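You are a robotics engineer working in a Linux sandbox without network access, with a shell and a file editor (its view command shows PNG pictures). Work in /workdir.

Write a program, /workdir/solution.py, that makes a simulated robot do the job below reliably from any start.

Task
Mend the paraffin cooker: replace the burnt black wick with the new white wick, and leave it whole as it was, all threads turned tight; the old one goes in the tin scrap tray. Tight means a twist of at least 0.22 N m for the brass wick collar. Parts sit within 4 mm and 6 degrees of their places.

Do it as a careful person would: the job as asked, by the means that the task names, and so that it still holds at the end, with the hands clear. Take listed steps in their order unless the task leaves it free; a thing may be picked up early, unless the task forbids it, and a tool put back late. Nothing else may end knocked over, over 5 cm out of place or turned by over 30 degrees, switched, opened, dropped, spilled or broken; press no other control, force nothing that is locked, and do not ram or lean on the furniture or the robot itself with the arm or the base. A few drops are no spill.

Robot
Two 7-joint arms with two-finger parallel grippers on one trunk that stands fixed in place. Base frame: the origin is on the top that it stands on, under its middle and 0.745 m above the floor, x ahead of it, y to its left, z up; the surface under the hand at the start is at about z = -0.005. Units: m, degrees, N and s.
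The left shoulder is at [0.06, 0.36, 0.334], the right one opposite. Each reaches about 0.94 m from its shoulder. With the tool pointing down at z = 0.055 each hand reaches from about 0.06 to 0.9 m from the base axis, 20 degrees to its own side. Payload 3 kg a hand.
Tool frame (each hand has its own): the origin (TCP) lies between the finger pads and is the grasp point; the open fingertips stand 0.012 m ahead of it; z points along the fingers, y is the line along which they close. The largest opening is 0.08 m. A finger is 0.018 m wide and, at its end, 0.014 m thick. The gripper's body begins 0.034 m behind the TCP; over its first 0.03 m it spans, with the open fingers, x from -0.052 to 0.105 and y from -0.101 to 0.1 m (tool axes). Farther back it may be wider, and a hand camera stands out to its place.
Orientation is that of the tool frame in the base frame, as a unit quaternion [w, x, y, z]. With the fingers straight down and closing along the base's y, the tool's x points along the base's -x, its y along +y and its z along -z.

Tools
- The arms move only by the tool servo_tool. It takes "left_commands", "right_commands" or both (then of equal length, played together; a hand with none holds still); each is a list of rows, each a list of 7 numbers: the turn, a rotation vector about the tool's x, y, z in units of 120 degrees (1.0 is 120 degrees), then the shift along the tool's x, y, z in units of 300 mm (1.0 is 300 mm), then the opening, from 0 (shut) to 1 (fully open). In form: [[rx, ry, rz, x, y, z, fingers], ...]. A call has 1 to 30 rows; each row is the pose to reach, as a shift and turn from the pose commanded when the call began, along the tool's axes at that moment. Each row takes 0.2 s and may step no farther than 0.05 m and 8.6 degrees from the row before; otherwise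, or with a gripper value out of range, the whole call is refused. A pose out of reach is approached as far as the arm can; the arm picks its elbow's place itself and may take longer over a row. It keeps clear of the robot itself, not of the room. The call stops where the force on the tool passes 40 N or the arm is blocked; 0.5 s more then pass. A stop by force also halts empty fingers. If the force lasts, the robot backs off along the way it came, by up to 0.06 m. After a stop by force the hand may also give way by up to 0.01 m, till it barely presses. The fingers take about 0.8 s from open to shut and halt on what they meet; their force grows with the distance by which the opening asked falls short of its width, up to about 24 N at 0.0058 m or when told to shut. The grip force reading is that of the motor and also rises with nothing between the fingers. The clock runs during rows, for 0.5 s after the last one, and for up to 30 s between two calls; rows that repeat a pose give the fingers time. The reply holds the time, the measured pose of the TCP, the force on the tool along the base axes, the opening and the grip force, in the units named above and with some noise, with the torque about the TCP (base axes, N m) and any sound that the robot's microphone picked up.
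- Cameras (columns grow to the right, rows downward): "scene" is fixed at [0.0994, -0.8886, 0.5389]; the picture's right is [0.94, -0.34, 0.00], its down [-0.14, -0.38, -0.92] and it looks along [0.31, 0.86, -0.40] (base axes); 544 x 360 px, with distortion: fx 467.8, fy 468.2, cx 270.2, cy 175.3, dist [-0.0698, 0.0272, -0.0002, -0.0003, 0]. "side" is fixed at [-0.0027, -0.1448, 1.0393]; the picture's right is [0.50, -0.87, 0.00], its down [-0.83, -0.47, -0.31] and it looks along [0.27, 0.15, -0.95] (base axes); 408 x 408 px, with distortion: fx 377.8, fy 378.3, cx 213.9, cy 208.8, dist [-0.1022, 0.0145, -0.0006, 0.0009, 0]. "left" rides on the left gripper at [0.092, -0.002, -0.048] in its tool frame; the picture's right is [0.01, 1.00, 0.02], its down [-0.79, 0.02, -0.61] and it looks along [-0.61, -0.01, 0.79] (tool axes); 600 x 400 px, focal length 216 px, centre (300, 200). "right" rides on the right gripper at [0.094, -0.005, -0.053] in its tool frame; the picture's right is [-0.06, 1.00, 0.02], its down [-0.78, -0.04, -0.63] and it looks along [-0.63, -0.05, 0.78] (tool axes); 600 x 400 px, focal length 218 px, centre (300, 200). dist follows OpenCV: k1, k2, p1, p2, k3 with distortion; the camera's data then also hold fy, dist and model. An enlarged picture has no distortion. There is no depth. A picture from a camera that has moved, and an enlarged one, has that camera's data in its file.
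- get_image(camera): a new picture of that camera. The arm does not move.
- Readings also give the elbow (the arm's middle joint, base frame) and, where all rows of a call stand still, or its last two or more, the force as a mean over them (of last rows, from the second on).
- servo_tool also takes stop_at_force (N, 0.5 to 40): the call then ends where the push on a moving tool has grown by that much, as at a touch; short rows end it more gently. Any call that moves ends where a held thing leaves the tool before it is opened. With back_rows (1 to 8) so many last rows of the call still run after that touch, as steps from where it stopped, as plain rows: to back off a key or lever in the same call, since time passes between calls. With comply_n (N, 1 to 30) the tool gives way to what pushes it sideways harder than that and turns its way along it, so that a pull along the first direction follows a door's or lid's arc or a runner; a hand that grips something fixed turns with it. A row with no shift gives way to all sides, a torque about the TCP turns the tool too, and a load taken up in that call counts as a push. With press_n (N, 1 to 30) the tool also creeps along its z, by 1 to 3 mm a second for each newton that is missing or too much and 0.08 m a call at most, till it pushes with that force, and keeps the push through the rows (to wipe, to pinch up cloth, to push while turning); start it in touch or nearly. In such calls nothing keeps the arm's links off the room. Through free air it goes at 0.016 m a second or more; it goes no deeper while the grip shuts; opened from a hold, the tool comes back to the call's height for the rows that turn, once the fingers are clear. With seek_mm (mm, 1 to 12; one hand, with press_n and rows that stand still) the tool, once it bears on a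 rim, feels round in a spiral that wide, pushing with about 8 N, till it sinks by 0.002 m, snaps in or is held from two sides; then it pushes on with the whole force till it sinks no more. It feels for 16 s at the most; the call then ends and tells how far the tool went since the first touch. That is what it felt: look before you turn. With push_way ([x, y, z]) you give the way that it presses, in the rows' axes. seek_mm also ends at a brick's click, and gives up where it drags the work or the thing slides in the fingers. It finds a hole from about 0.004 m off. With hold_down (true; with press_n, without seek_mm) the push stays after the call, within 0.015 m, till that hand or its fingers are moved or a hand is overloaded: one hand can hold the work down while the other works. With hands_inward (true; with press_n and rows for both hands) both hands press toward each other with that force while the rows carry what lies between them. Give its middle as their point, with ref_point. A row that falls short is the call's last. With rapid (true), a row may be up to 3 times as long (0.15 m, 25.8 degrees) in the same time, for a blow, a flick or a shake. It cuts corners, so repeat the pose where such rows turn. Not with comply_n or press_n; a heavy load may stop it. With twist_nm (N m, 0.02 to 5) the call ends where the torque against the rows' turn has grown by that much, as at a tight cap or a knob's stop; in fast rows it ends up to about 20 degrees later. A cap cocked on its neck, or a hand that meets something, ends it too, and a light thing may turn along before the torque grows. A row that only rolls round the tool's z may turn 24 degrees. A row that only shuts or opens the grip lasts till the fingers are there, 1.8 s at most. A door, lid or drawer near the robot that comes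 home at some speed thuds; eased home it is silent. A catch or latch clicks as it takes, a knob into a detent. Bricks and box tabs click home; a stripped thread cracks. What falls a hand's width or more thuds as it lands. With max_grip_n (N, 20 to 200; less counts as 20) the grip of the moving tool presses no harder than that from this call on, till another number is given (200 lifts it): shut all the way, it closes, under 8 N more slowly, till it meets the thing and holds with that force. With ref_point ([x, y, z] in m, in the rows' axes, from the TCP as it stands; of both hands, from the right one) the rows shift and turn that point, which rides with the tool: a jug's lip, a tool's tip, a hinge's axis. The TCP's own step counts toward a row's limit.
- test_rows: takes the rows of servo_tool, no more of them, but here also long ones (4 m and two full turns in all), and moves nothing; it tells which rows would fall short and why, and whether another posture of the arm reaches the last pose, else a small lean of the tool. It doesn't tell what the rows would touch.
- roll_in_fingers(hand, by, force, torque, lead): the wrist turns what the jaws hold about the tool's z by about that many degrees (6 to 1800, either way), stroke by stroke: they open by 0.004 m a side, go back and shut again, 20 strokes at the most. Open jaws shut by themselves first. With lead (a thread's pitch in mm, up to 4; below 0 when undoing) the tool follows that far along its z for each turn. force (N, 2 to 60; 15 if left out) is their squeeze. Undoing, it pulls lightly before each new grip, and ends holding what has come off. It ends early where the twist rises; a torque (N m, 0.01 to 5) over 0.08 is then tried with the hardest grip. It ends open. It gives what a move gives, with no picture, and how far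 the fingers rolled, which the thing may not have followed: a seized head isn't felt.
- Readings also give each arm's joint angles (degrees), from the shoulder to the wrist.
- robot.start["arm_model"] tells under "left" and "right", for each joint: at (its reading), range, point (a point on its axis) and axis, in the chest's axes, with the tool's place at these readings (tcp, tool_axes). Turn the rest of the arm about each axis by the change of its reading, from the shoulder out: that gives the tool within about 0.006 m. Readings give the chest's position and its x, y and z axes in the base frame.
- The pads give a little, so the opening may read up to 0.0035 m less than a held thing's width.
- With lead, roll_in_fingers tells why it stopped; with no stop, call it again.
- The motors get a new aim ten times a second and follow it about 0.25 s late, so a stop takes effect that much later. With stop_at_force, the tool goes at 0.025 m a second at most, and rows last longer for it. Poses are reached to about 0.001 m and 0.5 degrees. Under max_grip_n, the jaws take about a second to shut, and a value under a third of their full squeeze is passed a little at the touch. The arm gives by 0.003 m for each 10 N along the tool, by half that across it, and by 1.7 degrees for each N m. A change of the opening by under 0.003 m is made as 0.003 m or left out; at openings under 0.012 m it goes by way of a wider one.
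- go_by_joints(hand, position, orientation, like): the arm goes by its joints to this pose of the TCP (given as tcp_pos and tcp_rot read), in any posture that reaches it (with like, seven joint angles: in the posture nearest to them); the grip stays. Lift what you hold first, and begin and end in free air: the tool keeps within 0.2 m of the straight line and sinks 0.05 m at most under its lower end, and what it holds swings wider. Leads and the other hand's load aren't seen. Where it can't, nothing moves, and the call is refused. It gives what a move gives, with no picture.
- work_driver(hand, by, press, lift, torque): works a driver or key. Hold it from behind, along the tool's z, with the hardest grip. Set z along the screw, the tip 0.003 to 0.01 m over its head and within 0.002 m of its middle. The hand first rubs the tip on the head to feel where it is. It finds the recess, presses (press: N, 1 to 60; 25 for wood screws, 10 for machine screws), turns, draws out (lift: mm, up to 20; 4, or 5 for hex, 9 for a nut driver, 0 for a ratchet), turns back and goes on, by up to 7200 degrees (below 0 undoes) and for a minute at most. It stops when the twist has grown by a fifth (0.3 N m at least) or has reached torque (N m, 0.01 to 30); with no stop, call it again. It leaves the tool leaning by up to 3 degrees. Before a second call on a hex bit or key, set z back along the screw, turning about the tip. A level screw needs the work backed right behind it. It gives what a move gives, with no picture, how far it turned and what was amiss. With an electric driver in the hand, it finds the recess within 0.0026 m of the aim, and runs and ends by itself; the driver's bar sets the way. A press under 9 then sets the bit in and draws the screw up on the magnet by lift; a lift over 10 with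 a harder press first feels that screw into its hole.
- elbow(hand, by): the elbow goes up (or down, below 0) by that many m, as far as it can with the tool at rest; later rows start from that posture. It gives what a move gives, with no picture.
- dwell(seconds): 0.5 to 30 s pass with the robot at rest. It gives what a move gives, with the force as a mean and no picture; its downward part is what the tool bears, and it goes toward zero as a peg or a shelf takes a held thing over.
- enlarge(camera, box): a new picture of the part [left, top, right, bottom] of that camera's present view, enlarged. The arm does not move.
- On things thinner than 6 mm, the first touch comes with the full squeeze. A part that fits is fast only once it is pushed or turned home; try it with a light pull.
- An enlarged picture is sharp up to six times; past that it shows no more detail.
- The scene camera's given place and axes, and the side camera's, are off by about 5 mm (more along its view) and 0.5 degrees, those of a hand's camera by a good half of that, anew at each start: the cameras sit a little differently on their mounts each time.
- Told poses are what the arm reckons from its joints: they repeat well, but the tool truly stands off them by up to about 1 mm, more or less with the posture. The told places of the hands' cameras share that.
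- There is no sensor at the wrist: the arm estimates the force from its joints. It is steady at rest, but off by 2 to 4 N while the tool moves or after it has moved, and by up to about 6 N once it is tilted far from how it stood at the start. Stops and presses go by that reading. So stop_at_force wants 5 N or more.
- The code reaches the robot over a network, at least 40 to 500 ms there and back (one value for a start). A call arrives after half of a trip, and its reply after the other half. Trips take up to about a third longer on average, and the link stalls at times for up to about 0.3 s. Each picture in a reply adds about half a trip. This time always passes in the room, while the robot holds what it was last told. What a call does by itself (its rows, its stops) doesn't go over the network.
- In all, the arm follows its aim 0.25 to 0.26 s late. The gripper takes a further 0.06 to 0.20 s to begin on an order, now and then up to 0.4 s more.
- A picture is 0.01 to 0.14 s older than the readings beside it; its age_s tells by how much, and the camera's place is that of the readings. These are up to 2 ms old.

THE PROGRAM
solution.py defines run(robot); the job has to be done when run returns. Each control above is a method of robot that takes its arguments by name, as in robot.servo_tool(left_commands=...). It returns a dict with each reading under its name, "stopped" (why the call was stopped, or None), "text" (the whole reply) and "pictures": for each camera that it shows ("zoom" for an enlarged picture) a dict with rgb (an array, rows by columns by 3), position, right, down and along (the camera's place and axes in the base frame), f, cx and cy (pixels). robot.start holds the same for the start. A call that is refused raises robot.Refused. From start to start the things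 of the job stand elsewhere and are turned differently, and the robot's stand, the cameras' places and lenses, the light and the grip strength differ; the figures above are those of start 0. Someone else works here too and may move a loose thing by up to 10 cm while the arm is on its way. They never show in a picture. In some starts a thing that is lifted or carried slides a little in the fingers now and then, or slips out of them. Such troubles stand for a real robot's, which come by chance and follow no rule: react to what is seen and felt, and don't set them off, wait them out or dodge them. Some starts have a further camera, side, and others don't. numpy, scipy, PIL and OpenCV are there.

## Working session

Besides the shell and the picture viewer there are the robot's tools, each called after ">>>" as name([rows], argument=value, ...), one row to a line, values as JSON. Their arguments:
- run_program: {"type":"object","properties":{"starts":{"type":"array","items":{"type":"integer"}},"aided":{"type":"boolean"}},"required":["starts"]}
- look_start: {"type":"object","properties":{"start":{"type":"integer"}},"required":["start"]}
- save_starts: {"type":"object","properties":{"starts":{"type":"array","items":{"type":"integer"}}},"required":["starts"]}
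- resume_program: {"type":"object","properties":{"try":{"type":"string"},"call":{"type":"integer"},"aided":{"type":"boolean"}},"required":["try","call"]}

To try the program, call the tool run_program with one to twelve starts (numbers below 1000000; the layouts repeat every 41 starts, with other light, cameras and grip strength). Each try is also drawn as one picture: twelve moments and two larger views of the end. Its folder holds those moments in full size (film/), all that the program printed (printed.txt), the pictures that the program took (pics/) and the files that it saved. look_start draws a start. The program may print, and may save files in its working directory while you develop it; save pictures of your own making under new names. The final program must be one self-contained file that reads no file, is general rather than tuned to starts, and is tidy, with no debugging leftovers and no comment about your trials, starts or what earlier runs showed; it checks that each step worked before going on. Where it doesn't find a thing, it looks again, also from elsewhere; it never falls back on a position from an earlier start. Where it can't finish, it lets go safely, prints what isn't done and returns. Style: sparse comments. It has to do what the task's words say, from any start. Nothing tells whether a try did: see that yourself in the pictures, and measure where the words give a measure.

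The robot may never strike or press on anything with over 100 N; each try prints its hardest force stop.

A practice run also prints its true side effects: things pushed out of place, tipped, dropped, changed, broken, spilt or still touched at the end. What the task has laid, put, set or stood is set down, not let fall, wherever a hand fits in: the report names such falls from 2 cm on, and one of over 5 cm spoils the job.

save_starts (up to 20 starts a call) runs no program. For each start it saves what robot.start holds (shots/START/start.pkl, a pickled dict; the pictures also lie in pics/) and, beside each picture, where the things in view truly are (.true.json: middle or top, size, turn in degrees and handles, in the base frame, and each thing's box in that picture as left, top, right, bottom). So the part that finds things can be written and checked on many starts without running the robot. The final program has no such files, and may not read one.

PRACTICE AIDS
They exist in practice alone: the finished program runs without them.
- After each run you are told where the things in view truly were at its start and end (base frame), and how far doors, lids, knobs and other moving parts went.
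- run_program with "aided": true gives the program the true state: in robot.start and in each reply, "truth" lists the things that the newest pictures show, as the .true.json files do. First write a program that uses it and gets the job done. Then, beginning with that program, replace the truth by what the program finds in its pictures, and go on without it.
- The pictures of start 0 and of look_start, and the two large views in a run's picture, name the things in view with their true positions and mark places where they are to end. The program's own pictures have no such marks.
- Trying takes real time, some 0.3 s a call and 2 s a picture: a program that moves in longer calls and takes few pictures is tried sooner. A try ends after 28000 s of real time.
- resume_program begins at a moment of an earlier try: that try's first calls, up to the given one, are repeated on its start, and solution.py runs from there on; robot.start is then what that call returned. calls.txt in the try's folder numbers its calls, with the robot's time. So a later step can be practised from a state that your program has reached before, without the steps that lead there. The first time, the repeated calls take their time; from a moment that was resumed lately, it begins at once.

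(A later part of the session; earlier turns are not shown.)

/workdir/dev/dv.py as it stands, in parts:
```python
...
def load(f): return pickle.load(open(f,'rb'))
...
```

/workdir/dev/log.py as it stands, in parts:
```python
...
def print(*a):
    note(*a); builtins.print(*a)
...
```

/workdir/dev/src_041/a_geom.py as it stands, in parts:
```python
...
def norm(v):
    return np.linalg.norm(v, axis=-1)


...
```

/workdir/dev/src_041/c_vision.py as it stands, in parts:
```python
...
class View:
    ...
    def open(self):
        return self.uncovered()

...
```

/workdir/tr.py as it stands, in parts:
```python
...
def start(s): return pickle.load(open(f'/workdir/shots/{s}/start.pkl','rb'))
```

>>> run_program(starts=[412,413,414,415,416,417,418,419,420,421,422,423])

```text
start 412: the program ran to its end; ended at 1447 s after 677 calls; force stops 0; side effects: none; picture: runs/058_start412/film.png
truly, at the start (base frame, m): green paraffin cooker tank middle [0.306, -0.185, 0.041], turned -109.0 degrees; new white wick middle [0.137, 0.073, 0.01], turned 161.0 degrees; flanged outer sleeve middle [0.306, -0.185, 0.105], turned -109.0 degrees; orange burner casing middle [0.306, -0.185, 0.106], turned -109.0 degrees; flame spreader middle [0.306, -0.185, 0.149], turned -109.0 degrees; black pot stand middle [0.306, -0.185, 0.114], turned -109.0 degrees; brass wick collar middle [0.306, -0.185, 0.058], turned -109.0 degrees; tin scrap tray top [0.268, 0.127, -0.002], turned 148.0 degrees; paraffin cooker leaflet middle [0.583, -0.155, 0.122], turned -93.0 degrees
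truly, at the end (base frame, m): green paraffin cooker tank middle [0.301, -0.18, 0.041], turned -115.0 degrees; new white wick middle [0.301, -0.179, 0.069], turned 119.0 degrees; flanged outer sleeve middle [0.301, -0.179, 0.105], turned -114.0 degrees; orange burner casing middle [0.301, -0.18, 0.106], turned -115.0 degrees; flame spreader middle [0.301, -0.18, 0.149], turned -114.0 degrees; black pot stand middle [0.301, -0.179, 0.114], turned -116.0 degrees; brass wick collar middle [0.301, -0.18, 0.058], turned 136.0 degrees; burnt black wick middle [0.268, 0.127, 0.014], turned -55.0 degrees; tin scrap tray top [0.268, 0.127, -0.002], turned 148.0 degrees

start 413: the program ran to its end; ended at 1503 s after 783 calls; force stops 0; side effects: none; picture: runs/058_start413/film.png
truly, at the start (base frame, m): green paraffin cooker tank middle [0.29, -0.195, 0.035], turned -68.0 degrees; new white wick middle [0.262, 0.042, 0.006], turned 79.0 degrees; flanged outer sleeve middle [0.29, -0.195, 0.097], turned -68.0 degrees; orange burner casing middle [0.29, -0.195, 0.098], turned -68.0 degrees; flame spreader middle [0.29, -0.195, 0.139], turned -68.0 degrees; black pot stand middle [0.29, -0.195, 0.105], turned -68.0 degrees; brass wick collar middle [0.29, -0.195, 0.052], turned -68.0 degrees; tin scrap tray top [0.225, 0.203, -0.006], turned -48.0 degrees; paraffin cooker leaflet middle [0.574, -0.036, 0.125], turned -85.0 degrees
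truly, at the end (base frame, m): green paraffin cooker tank middle [0.289, -0.196, 0.035], turned -74.0 degrees; new white wick middle [0.288, -0.196, 0.062], turned 51.0 degrees; narrow inner sleeve middle [0.289, -0.196, 0.102], turned 1.0 degrees; flanged outer sleeve middle [0.289, -0.197, 0.097], turned -82.0 degrees; orange burner casing middle [0.289, -0.196, 0.098], turned -75.0 degrees; flame spreader middle [0.289, -0.197, 0.139], turned -75.0 degrees; black pot stand middle [0.289, -0.196, 0.105], turned -75.0 degrees; brass wick collar middle [0.289, -0.196, 0.052], turned -124.0 degrees; burnt black wick middle [0.225, 0.204, 0.009], turned -48.0 degrees; tin scrap tray top [0.225, 0.203, -0.006], turned -48.0 degrees

start 414: the program ran to its end; ended at 1445 s after 690 calls; force stops 0; side effects: none; picture: runs/058_start414/film.png
truly, at the start (base frame, m): green paraffin cooker tank middle [0.258, -0.122, 0.042], turned -120.0 degrees; new white wick middle [0.301, 0.199, 0.012], turned -23.0 degrees; flanged outer sleeve middle [0.258, -0.122, 0.104], turned -120.0 degrees; orange burner casing middle [0.258, -0.122, 0.105], turned -120.0 degrees; flame spreader middle [0.258, -0.122, 0.147], turned -120.0 degrees; black pot stand middle [0.258, -0.122, 0.113], turned -120.0 degrees; brass wick collar middle [0.258, -0.122, 0.059], turned -120.0 degrees; tin scrap tray top [0.312, 0.368, 0.001], turned -98.0 degrees; paraffin cooker leaflet middle [0.609, -0.1, 0.14], turned -70.0 degrees
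truly, at the end (base frame, m): green paraffin cooker tank middle [0.256, -0.12, 0.042], turned -126.0 degrees; new white wick middle [0.256, -0.12, 0.069], turned -58.0 degrees; narrow inner sleeve middle [0.255, -0.121, 0.109], turned -125.0 degrees; flanged outer sleeve middle [0.256, -0.12, 0.104], turned -125.0 degrees; orange burner casing middle [0.255, -0.12, 0.105], turned -126.0 degrees; flame spreader middle [0.255, -0.121, 0.147], turned -128.0 degrees; black pot stand middle [0.256, -0.12, 0.113], turned -127.0 degrees; brass wick collar middle [0.256, -0.12, 0.059], turned 165.0 degrees; burnt black wick middle [0.322, 0.367, 0.016], turned -75.0 degrees; tin scrap tray top [0.312, 0.368, 0.001], turned -98.0 degrees

start 415: the program ran to its end; ended at 1473 s after 772 calls; force stops 0; side effects: none; picture: runs/058_start415/film.png
truly, at the start (base frame, m): green paraffin cooker tank middle [0.267, -0.235, 0.044], turned -66.0 degrees; new white wick middle [0.173, -0.005, 0.014], turned 95.0 degrees; flanged outer sleeve middle [0.267, -0.235, 0.107], turned -66.0 degrees; orange burner casing middle [0.267, -0.235, 0.108], turned -66.0 degrees; flame spreader middle [0.267, -0.235, 0.15], turned -66.0 degrees; black pot stand middle [0.267, -0.235, 0.115], turned -66.0 degrees; brass wick collar middle [0.267, -0.235, 0.061], turned -66.0 degrees; tin scrap tray top [0.159, 0.161, 0.002], turned -93.0 degrees; paraffin cooker leaflet middle [0.6, -0.13, 0.134], turned -98.0 degrees
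truly, at the end (base frame, m): green paraffin cooker tank middle [0.267, -0.235, 0.044], turned -71.0 degrees; new white wick middle [0.266, -0.235, 0.072], turned 70.0 degrees; narrow inner sleeve middle [0.266, -0.235, 0.112], turned -70.0 degrees; flanged outer sleeve middle [0.266, -0.234, 0.107], turned -70.0 degrees; orange burner casing middle [0.266, -0.235, 0.108], turned -71.0 degrees; flame spreader middle [0.266, -0.235, 0.15], turned -73.0 degrees; black pot stand middle [0.267, -0.235, 0.115], turned -72.0 degrees; brass wick collar middle [0.267, -0.235, 0.061], turned 34.0 degrees; burnt black wick middle [0.158, 0.162, 0.017], turned -93.0 degrees; tin scrap tray top [0.159, 0.161, 0.002], turned -93.0 degrees

start 416: the program ran to its end; ended at 1247 s after 688 calls; force stops 0; side effects: none; picture: runs/058_start416/film.png
truly, at the start (base frame, m): green paraffin cooker tank middle [0.216, -0.08, 0.037], turned -85.0 degrees; new white wick middle [0.35, 0.149, 0.008], turned 45.0 degrees; flanged outer sleeve middle [0.216, -0.08, 0.098], turned -85.0 degrees; orange burner casing middle [0.216, -0.08, 0.099], turned -85.0 degrees; flame spreader middle [0.216, -0.08, 0.139], turned -85.0 degrees; black pot stand middle [0.216, -0.08, 0.106], turned -85.0 degrees; brass wick collar middle [0.216, -0.08, 0.053], turned -85.0 degrees; tin scrap tray top [0.31, 0.3, -0.003], turned -107.0 degrees; paraffin cooker leaflet middle [0.596, -0.066, 0.125], turned -85.0 degrees; tin scrap tray middle [0.31, 0.3, 0.005], turned -107.0 degrees
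truly, at the end (base frame, m): green paraffin cooker tank middle [0.209, -0.087, 0.037], turned -90.0 degrees; new white wick middle [0.209, -0.087, 0.064], turned 14.0 degrees; narrow inner sleeve middle [0.209, -0.087, 0.103], turned -90.0 degrees; flanged outer sleeve middle [0.209, -0.087, 0.098], turned -91.0 degrees; orange burner casing middle [0.209, -0.087, 0.099], turned -91.0 degrees; flame spreader middle [0.209, -0.088, 0.139], turned -91.0 degrees; black pot stand middle [0.21, -0.088, 0.106], turned -91.0 degrees; brass wick collar middle [0.209, -0.087, 0.053], turned 29.0 degrees; burnt black wick middle [0.32, 0.299, 0.012], turned 13.0 degrees; tin scrap tray top [0.31, 0.3, -0.003], turned -107.0 degrees

start 417: the program ran to its end; ended at 1511 s after 661 calls; force stops 0; side effects: none; picture: runs/058_start417/film.png
truly, at the start (base frame, m): green paraffin cooker tank middle [0.218, -0.173, 0.035], turned -100.0 degrees; new white wick middle [0.151, 0.04, 0.006], turned -38.0 degrees; flanged outer sleeve middle [0.218, -0.173, 0.097], turned -100.0 degrees; orange burner casing middle [0.218, -0.173, 0.097], turned -100.0 degrees; flame spreader middle [0.218, -0.173, 0.138], turned -100.0 degrees; black pot stand middle [0.218, -0.173, 0.105], turned -100.0 degrees; brass wick collar middle [0.218, -0.173, 0.052], turned -100.0 degrees; tin scrap tray top [0.263, 0.145, -0.005], turned 88.0 degrees; paraffin cooker leaflet middle [0.49, -0.19, 0.116], turned -96.0 degrees
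truly, at the end (base frame, m): green paraffin cooker tank middle [0.217, -0.165, 0.035], turned -108.0 degrees; new white wick middle [0.217, -0.165, 0.062], turned -11.0 degrees; flanged outer sleeve middle [0.217, -0.165, 0.097], turned -108.0 degrees; orange burner casing middle [0.217, -0.165, 0.097], turned -107.0 degrees; flame spreader middle [0.217, -0.165, 0.138], turned -106.0 degrees; black pot stand middle [0.217, -0.165, 0.105], turned -108.0 degrees; brass wick collar middle [0.217, -0.165, 0.052], turned -142.0 degrees; burnt black wick middle [0.263, 0.147, 0.01], turned -138.0 degrees; tin scrap tray top [0.263, 0.145, -0.005], turned 88.0 degrees

start 418: the program ran to its end; ended at 1752 s after 877 calls; force stops 0; side effects: none; picture: runs/058_start418/film.png
truly, at the start (base frame, m): green paraffin cooker tank middle [0.229, -0.183, 0.038], turned -118.0 degrees; new white wick middle [0.257, -0.011, 0.009], turned -33.0 degrees; flanged outer sleeve middle [0.229, -0.183, 0.1], turned -118.0 degrees; orange burner casing middle [0.229, -0.183, 0.101], turned -118.0 degrees; flame spreader middle [0.229, -0.183, 0.141], turned -118.0 degrees; black pot stand middle [0.229, -0.183, 0.108], turned -118.0 degrees; brass wick collar middle [0.229, -0.183, 0.055], turned -118.0 degrees; tin scrap tray top [0.292, 0.097, -0.002], turned -114.0 degrees; paraffin cooker leaflet middle [0.6, -0.157, 0.137], turned -85.0 degrees
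truly, at the end (base frame, m): green paraffin cooker tank middle [0.231, -0.181, 0.038], turned -123.0 degrees; new white wick middle [0.231, -0.181, 0.065], turned -36.0 degrees; flanged outer sleeve middle [0.231, -0.181, 0.1], turned -125.0 degrees; orange burner casing middle [0.231, -0.181, 0.101], turned -123.0 degrees; flame spreader middle [0.231, -0.18, 0.141], turned -122.0 degrees; black pot stand middle [0.231, -0.18, 0.108], turned -33.0 degrees; brass wick collar middle [0.231, -0.181, 0.055], turned 154.0 degrees; burnt black wick middle [0.292, 0.098, 0.013], turned -114.0 degrees; tin scrap tray top [0.292, 0.097, -0.002], turned -114.0 degrees

start 419: the program ran to its end; ended at 1873 s after 848 calls; force stops 0; side effects: none; picture: runs/058_start419/film.png
truly, at the start (base frame, m): green paraffin cooker tank middle [0.244, -0.105, 0.04], turned -106.0 degrees; new white wick middle [0.342, 0.132, 0.008], turned -139.0 degrees; flanged outer sleeve middle [0.244, -0.105, 0.109], turned -106.0 degrees; orange burner casing middle [0.244, -0.105, 0.11], turned -106.0 degrees; flame spreader middle [0.244, -0.105, 0.156], turned -106.0 degrees; black pot stand middle [0.244, -0.105, 0.119], turned -106.0 degrees; brass wick collar middle [0.244, -0.105, 0.059], turned -106.0 degrees; tin scrap tray top [0.27, 0.311, -0.005], turned -83.0 degrees; paraffin cooker leaflet middle [0.592, -0.028, 0.12], turned -89.0 degrees; tin scrap tray middle [0.27, 0.311, 0.003], turned -83.0 degrees
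truly, at the end (base frame, m): green paraffin cooker tank middle [0.242, -0.106, 0.04], turned -114.0 degrees; new white wick middle [0.242, -0.106, 0.071], turned 178.0 degrees; narrow inner sleeve middle [0.242, -0.107, 0.115], turned -77.0 degrees; flanged outer sleeve middle [0.242, -0.107, 0.109], turned -114.0 degrees; orange burner casing middle [0.241, -0.107, 0.11], turned -114.0 degrees; flame spreader middle [0.241, -0.107, 0.156], turned -115.0 degrees; black pot stand middle [0.242, -0.107, 0.119], turned -115.0 degrees; brass wick collar middle [0.242, -0.106, 0.059], turned 81.0 degrees; burnt black wick middle [0.272, 0.313, 0.012], turned -128.0 degrees; tin scrap tray top [0.27, 0.311, -0.005], turned -83.0 degrees

start 420: the program ran to its end; ended at 2501 s after 1178 calls; force stops 1, the hardest at 40 N; side effects: none; picture: runs/058_start420/film.png
truly, at the start (base frame, m): green paraffin cooker tank middle [0.291, -0.173, 0.043], turned -107.0 degrees; new white wick middle [0.186, 0.03, 0.014], turned -54.0 degrees; flanged outer sleeve middle [0.291, -0.173, 0.105], turned -107.0 degrees; orange burner casing middle [0.291, -0.173, 0.106], turned -107.0 degrees; flame spreader middle [0.291, -0.173, 0.147], turned -107.0 degrees; black pot stand middle [0.291, -0.173, 0.113], turned -107.0 degrees; brass wick collar middle [0.291, -0.173, 0.06], turned -107.0 degrees; tin scrap tray top [0.367, 0.089, 0.002], turned -72.0 degrees; paraffin cooker leaflet middle [0.608, -0.095, 0.133], turned -97.0 degrees; tin scrap tray middle [0.367, 0.089, 0.01], turned -72.0 degrees
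truly, at the end (base frame, m): green paraffin cooker tank middle [0.285, -0.171, 0.043], turned -113.0 degrees; new white wick middle [0.285, -0.171, 0.07], turned -61.0 degrees; narrow inner sleeve middle [0.285, -0.171, 0.11], turned -121.0 degrees; flanged outer sleeve middle [0.285, -0.171, 0.105], turned -114.0 degrees; orange burner casing middle [0.285, -0.17, 0.106], turned -114.0 degrees; flame spreader middle [0.285, -0.172, 0.147], turned -116.0 degrees; black pot stand middle [0.285, -0.17, 0.113], turned -114.0 degrees; brass wick collar middle [0.285, -0.171, 0.06], turned -117.0 degrees; burnt black wick middle [0.366, 0.088, 0.018], turned 32.0 degrees; tin scrap tray top [0.367, 0.089, 0.002], turned -72.0 degrees

start 421: the program ran to its end; ended at 1432 s after 760 calls; force stops 0; side effects: none; picture: runs/058_start421/film.png
truly, at the start (base frame, m): green paraffin cooker tank middle [0.19, -0.155, 0.037], turned -109.0 degrees; new white wick middle [0.098, 0.042, 0.006], turned 27.0 degrees; flanged outer sleeve middle [0.19, -0.155, 0.103], turned -109.0 degrees; orange burner casing middle [0.19, -0.155, 0.104], turned -109.0 degrees; flame spreader middle [0.19, -0.155, 0.147], turned -109.0 degrees; black pot stand middle [0.19, -0.155, 0.112], turned -109.0 degrees; brass wick collar middle [0.19, -0.155, 0.055], turned -109.0 degrees; tin scrap tray top [0.22, 0.059, -0.006], turned 85.0 degrees; paraffin cooker leaflet middle [0.438, -0.143, 0.133], turned -92.0 degrees; tin scrap tray middle [0.22, 0.059, 0.002], turned 85.0 degrees
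truly, at the end (base frame, m): green paraffin cooker tank middle [0.186, -0.154, 0.037], turned -116.0 degrees; new white wick middle [0.185, -0.154, 0.066], turned 47.0 degrees; flanged outer sleeve middle [0.186, -0.154, 0.103], turned -116.0 degrees; orange burner casing middle [0.186, -0.154, 0.104], turned -116.0 degrees; flame spreader middle [0.186, -0.154, 0.147], turned -115.0 degrees; black pot stand middle [0.185, -0.155, 0.112], turned -115.0 degrees; brass wick collar middle [0.186, -0.154, 0.055], turned -35.0 degrees; burnt black wick middle [0.229, 0.057, 0.01], turned -125.0 degrees; tin scrap tray top [0.22, 0.059, -0.006], turned 85.0 degrees

start 422: the program ran to its end; ended at 1902 s after 948 calls; force stops 0; side effects: none; picture: runs/058_start422/film.png
truly, at the start (base frame, m): green paraffin cooker tank middle [0.233, -0.123, 0.043], turned -133.0 degrees; new white wick middle [0.202, 0.195, 0.012], turned -163.0 degrees; flanged outer sleeve middle [0.233, -0.123, 0.108], turned -133.0 degrees; orange burner casing middle [0.233, -0.123, 0.109], turned -133.0 degrees; flame spreader middle [0.233, -0.123, 0.153], turned -133.0 degrees; black pot stand middle [0.233, -0.123, 0.117], turned -133.0 degrees; brass wick collar middle [0.233, -0.123, 0.061], turned -133.0 degrees; tin scrap tray top [0.354, 0.156, 0.0], turned -91.0 degrees; paraffin cooker leaflet middle [0.576, -0.164, 0.136], turned -83.0 degrees; tin scrap tray middle [0.354, 0.156, 0.009], turned -91.0 degrees
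truly, at the end (base frame, m): green paraffin cooker tank middle [0.226, -0.117, 0.043], turned -142.0 degrees; new white wick middle [0.226, -0.117, 0.072], turned 160.0 degrees; narrow inner sleeve middle [0.226, -0.116, 0.114], turned -141.0 degrees; flanged outer sleeve middle [0.226, -0.117, 0.108], turned -138.0 degrees; orange burner casing middle [0.226, -0.117, 0.109], turned 38.0 degrees; flame spreader middle [0.226, -0.116, 0.153], turned -141.0 degrees; black pot stand middle [0.226, -0.116, 0.117], turned -143.0 degrees; brass wick collar middle [0.226, -0.117, 0.061], turned 133.0 degrees; burnt black wick middle [0.354, 0.157, 0.016], turned -75.0 degrees; tin scrap tray top [0.354, 0.156, 0.0], turned -91.0 degrees

start 423: the program ran to its end; ended at 1697 s after 766 calls; force stops 0; side effects: none; picture: runs/058_start423/film.png
truly, at the start (base frame, m): green paraffin cooker tank middle [0.336, -0.103, 0.044], turned -84.0 degrees; new white wick middle [0.37, 0.122, 0.013], turned 93.0 degrees; flanged outer sleeve middle [0.336, -0.103, 0.111], turned -84.0 degrees; orange burner casing middle [0.336, -0.103, 0.112], turned -84.0 degrees; flame spreader middle [0.336, -0.103, 0.156], turned -84.0 degrees; black pot stand middle [0.336, -0.103, 0.12], turned -84.0 degrees; brass wick collar middle [0.336, -0.103, 0.062], turned -84.0 degrees; tin scrap tray top [0.156, 0.129, 0.0], turned -104.0 degrees; paraffin cooker leaflet middle [0.619, -0.227, 0.134], turned -77.0 degrees
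truly, at the end (base frame, m): green paraffin cooker tank middle [0.329, -0.103, 0.044], turned -101.0 degrees; new white wick middle [0.33, -0.103, 0.074], turned 67.0 degrees; narrow inner sleeve middle [0.33, -0.102, 0.116], turned -101.0 degrees; flanged outer sleeve middle [0.329, -0.103, 0.111], turned -101.0 degrees; orange burner casing middle [0.33, -0.102, 0.112], turned -101.0 degrees; flame spreader middle [0.33, -0.103, 0.156], turned -102.0 degrees; black pot stand middle [0.33, -0.103, 0.12], turned -101.0 degrees; brass wick collar middle [0.329, -0.103, 0.062], turned -91.0 degrees; burnt black wick middle [0.156, 0.13, 0.017], turned -119.0 degrees; tin scrap tray top [0.156, 0.129, 0.0], turned -104.0 degrees
```

```bash
cd /workdir && export OMP_NUM_THREADS=1; cat runs/058_start4*/printed.txt | wc -c; cmp solution.py dev/final_058.py && echo same; python3 - <<'E'
import glob,cv2,numpy as np,re,json
ims=[]
for s in range(412,424):
    fs=sorted(glob.glob('/workdir/runs/058_start%d/pics/*.png'%s),key=lambda f:int(f.split('/')[-1].split('_')[0]))
    kinds=''.join('z' if 'zoom' in f else 'f' for f in fs)
    hits=[m.start() for m in re.finditer('ffzzz',kinds) if m.start()>20]
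    print(s,kinds[20:],hits)
    for h in hits:
        for k in (h-2,h+2):
            im=cv2.resize((255*(cv2.imread(fs[k])/255.)**0.7).astype('u1')[::-1,::-1],(180,120),interpolation=cv2.INTER_AREA)
            cv2.putText(im,'%d #%d %s'%(s,k,'before' if k<h else 'found'),(3,12),0,0.42,(0,255,255),1); ims.append(im)
while len(ims)%8: ims.append(0*ims[0])
cv2.imwrite('/workdir/v/b058.png',np.vstack([np.hstack(ims[i:i+8]) for i in range(0,len(ims),8)]))
E
```

```text
0
same
412 zzzzzzzzzzzzzzzzzzzzzzzzzffzzzzzzzfzzzzzzzzzzzzzfffzzzzffffffffzzzzzzzzzzzzzzzzzzzzzzzzzzzz [45, 69, 81]
413 zzzzzzzzzzzffzzzzzzzzzzzzfffzzzzzzfzzzzzzzzzzfzzzzfzzzzfffzffffffffffffzfffzzzzffffzzzzzzfffzzzzzzzzzzzzzz [31, 46, 93, 101, 110]
414 zzzzzzzzzzzzzzzzzzzzzzzzzffzzzzzzzfzzzzzzzzzzzzzzffzzzzfffffffffffzzzzzzzzzzzfffzzzzzzzzzzzzzzzzzzzzz [45, 69, 84, 98]
415 zzzzzzzzzzzzzzzzzzzzzzzzzfffzzzzzzzzzzzzzzzzzzzzzzfzzzzfffffffzffffffzzzzzzfffzzzzzzzzzzzzzzzzzzzzzzzzzz [46, 87, 96]
416 zzzzzzzzzzzzzzzzzzzzzzzzzfzfzzzzzzzzzzzzzzzzzfzzzzfzzzzfffffffzfzzzzzzzzzzzzzzzzzzzzzzzzzzzz []
417 zzzzzzzzzzzzzzzzzzzzzzzzzfzzzzzzzzzzzzzzzzzzzfzzzzzzzzzzzzzzzfffzzzzzzzzzzzzzzzzzzzzzzzzzzzzzzz [82]
418 zzzfffzzzzzzzzzzzzzzzzzzzzzzzzzzfzzzzzzzzzzzzzzzzzzzzzzzzzzzzzzzzzzzzzzzzzzzzzzzzzzzzzzzzzzzzzzfffzzzzzzzzzzz [24, 116]
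419 zzzzzzzzzzzffzzzzzzzzzzzzffzzzzzzzffffzzzzffzfzzzzzzzzfffzzzzfzzzzfffffffffffffzfffzzzzzzfffzzzzzzzzzfffzzzfffzzzzzzzzzfffzzzzzzzzzzzzzzzzzzz [31, 45, 56, 75, 101, 110, 122, 128, 140]
420 zzzzzzzzzzzfffzzzzzfffzzzzzfffzzzzfffzzzzzzzzzzzzzzzzzzffzzzzzzzfzzzzzzzzzzfzzfffzzzzzzfzzzzffffffffffffffffffffffffffzfzfffzfffzzzzzffzzzzzzzzzzzzzfffzzzzzzzzzzzzzzzz [32, 40, 48, 55, 75, 99, 146, 153, 169]
421 zzzzzzzzzzzzzzzzzzzzzzzzzffzzzzzzzfzzzzzzzzzzzzzzzfzzzzfffffffffffzzzzzzzzzzzzzzzzzzzzzzzzzzzz [45, 84]
422 zzzzzzzzzzzffzzzzzzzzzzzzfffzzzzzzfzzzzzzzzzzzzzzzfffzzzzzzzzzzzffffffffffffffffffffffzzffzzfffzzfffzzzzzzzzzzzzzzzzzzfffzzzz [31, 46, 71, 118, 139]
423 zzzzzzzzzzzzzzzzzzzzzzzzzffzzzzzzzfzzzzzzzzzzzzzzffzzzzffffffffffffffffffffffzzzzzzzzfzzzzzzzzzzzzzzzzzzz [45, 69, 95]
```

View /workdir/runs/058_start420/film.png

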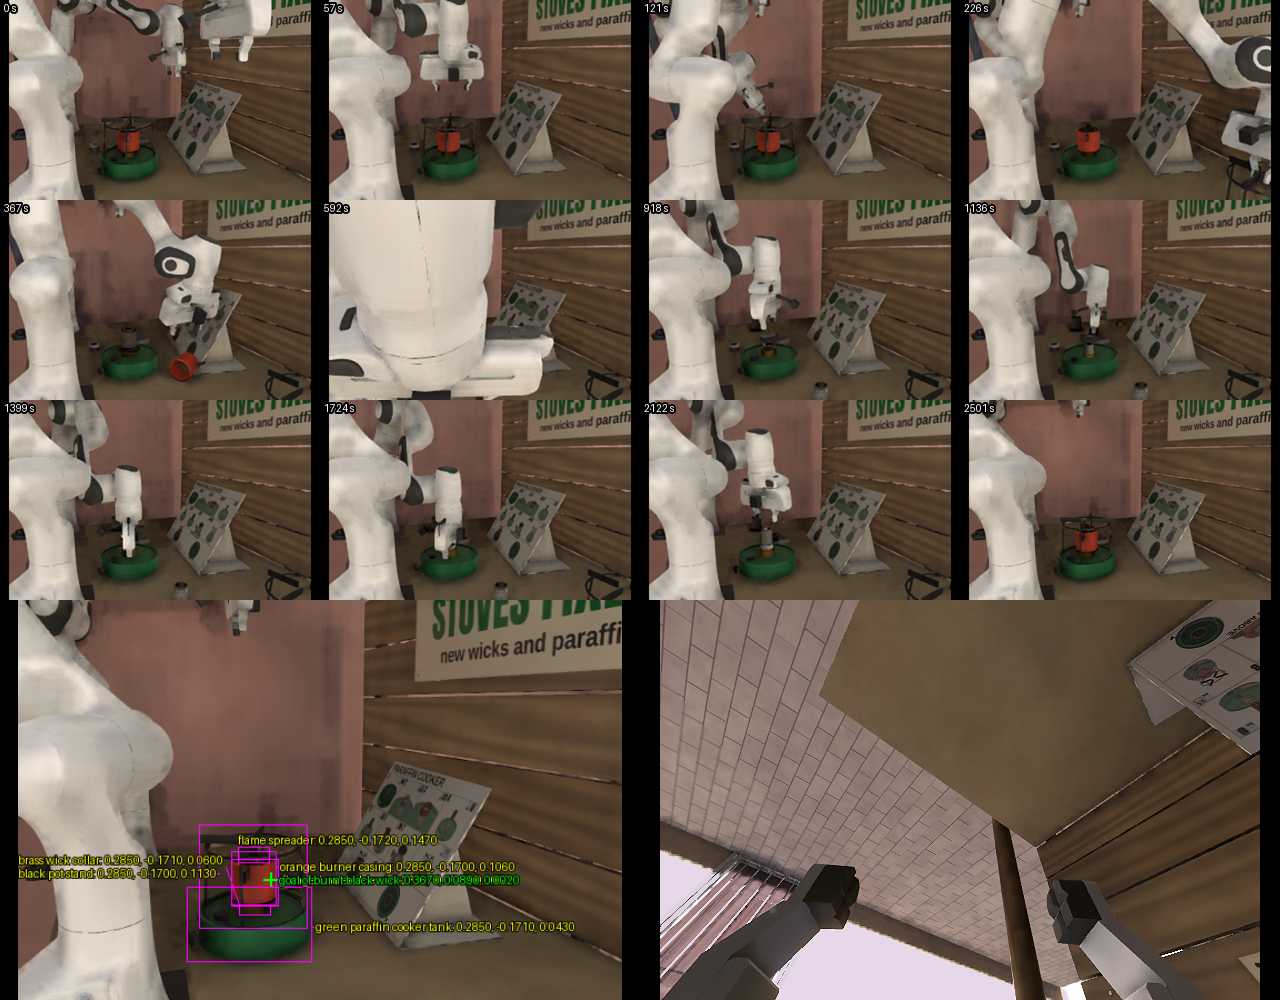

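```bash
cd /workdir && export OMP_NUM_THREADS=1; python3 - <<'E'
import glob,cv2,numpy as np,re,json
ims=[]
for s in range(412,424):
    fs=sorted(glob.glob('/workdir/runs/058_start%d/pics/*.png'%s),key=lambda f:int(f.split('/')[-1].split('_')[0]))
    kinds=''.join('z' if 'zoom' in f else 'f' for f in fs)
    ax=[np.r_[(p:=json.load(open(f[:-3]+'json')))['along'],p['right']] for f in fs]
    hits=[h for h in (m.start() for m in re.finditer('ffzzz',kinds)) if h>20 and np.linalg.norm(ax[h]-ax[h+1])>0.2 and np.linalg.norm(ax[h+3]-ax[h+4])>0.2]
    print(s,hits)
    for h in hits:
        for k in (h-2,h+2):
            im=cv2.resize((255*(cv2.imread(fs[k])/255.)**0.7).astype('u1')[::-1,::-1],(195,130),interpolation=cv2.INTER_AREA)
            cv2.putText(im,'%d #%d %s'%(s,k,'before' if k<h else 'found'),(3,12),0,0.45,(0,255,255),1); ims.append(im)
while len(ims)%8: ims.append(0*ims[0])
cv2.imwrite('/workdir/v/c058.png',np.vstack([np.hstack(ims[i:i+8]) for i in range(0,len(ims),8)]))
E
```

```text
412 []
413 [93]
414 [98]
415 [96]
416 []
417 [82]
418 [24, 116]
419 [56, 101, 110, 122, 128]
420 [32, 40, 48, 55, 99, 146, 169]
421 []
422 [71, 118]
423 []
```

View /workdir/v/c058.png

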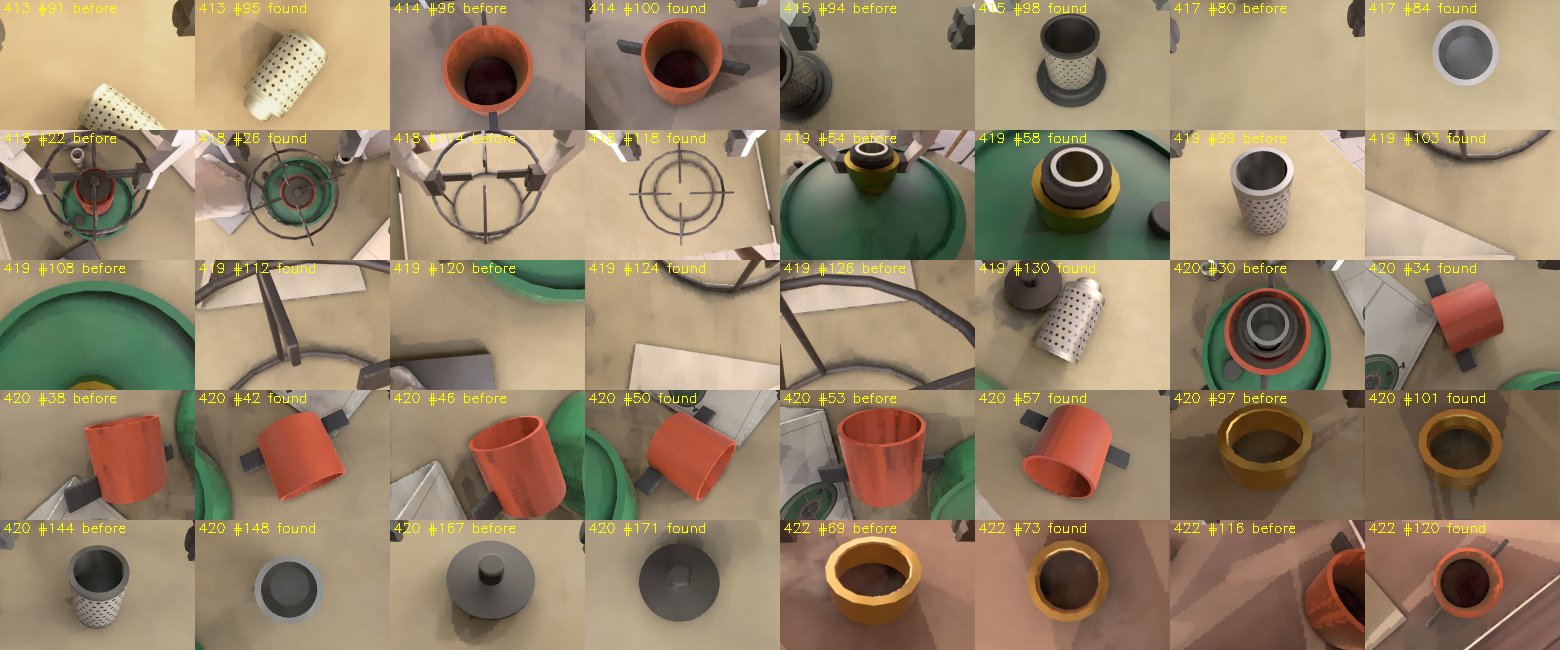

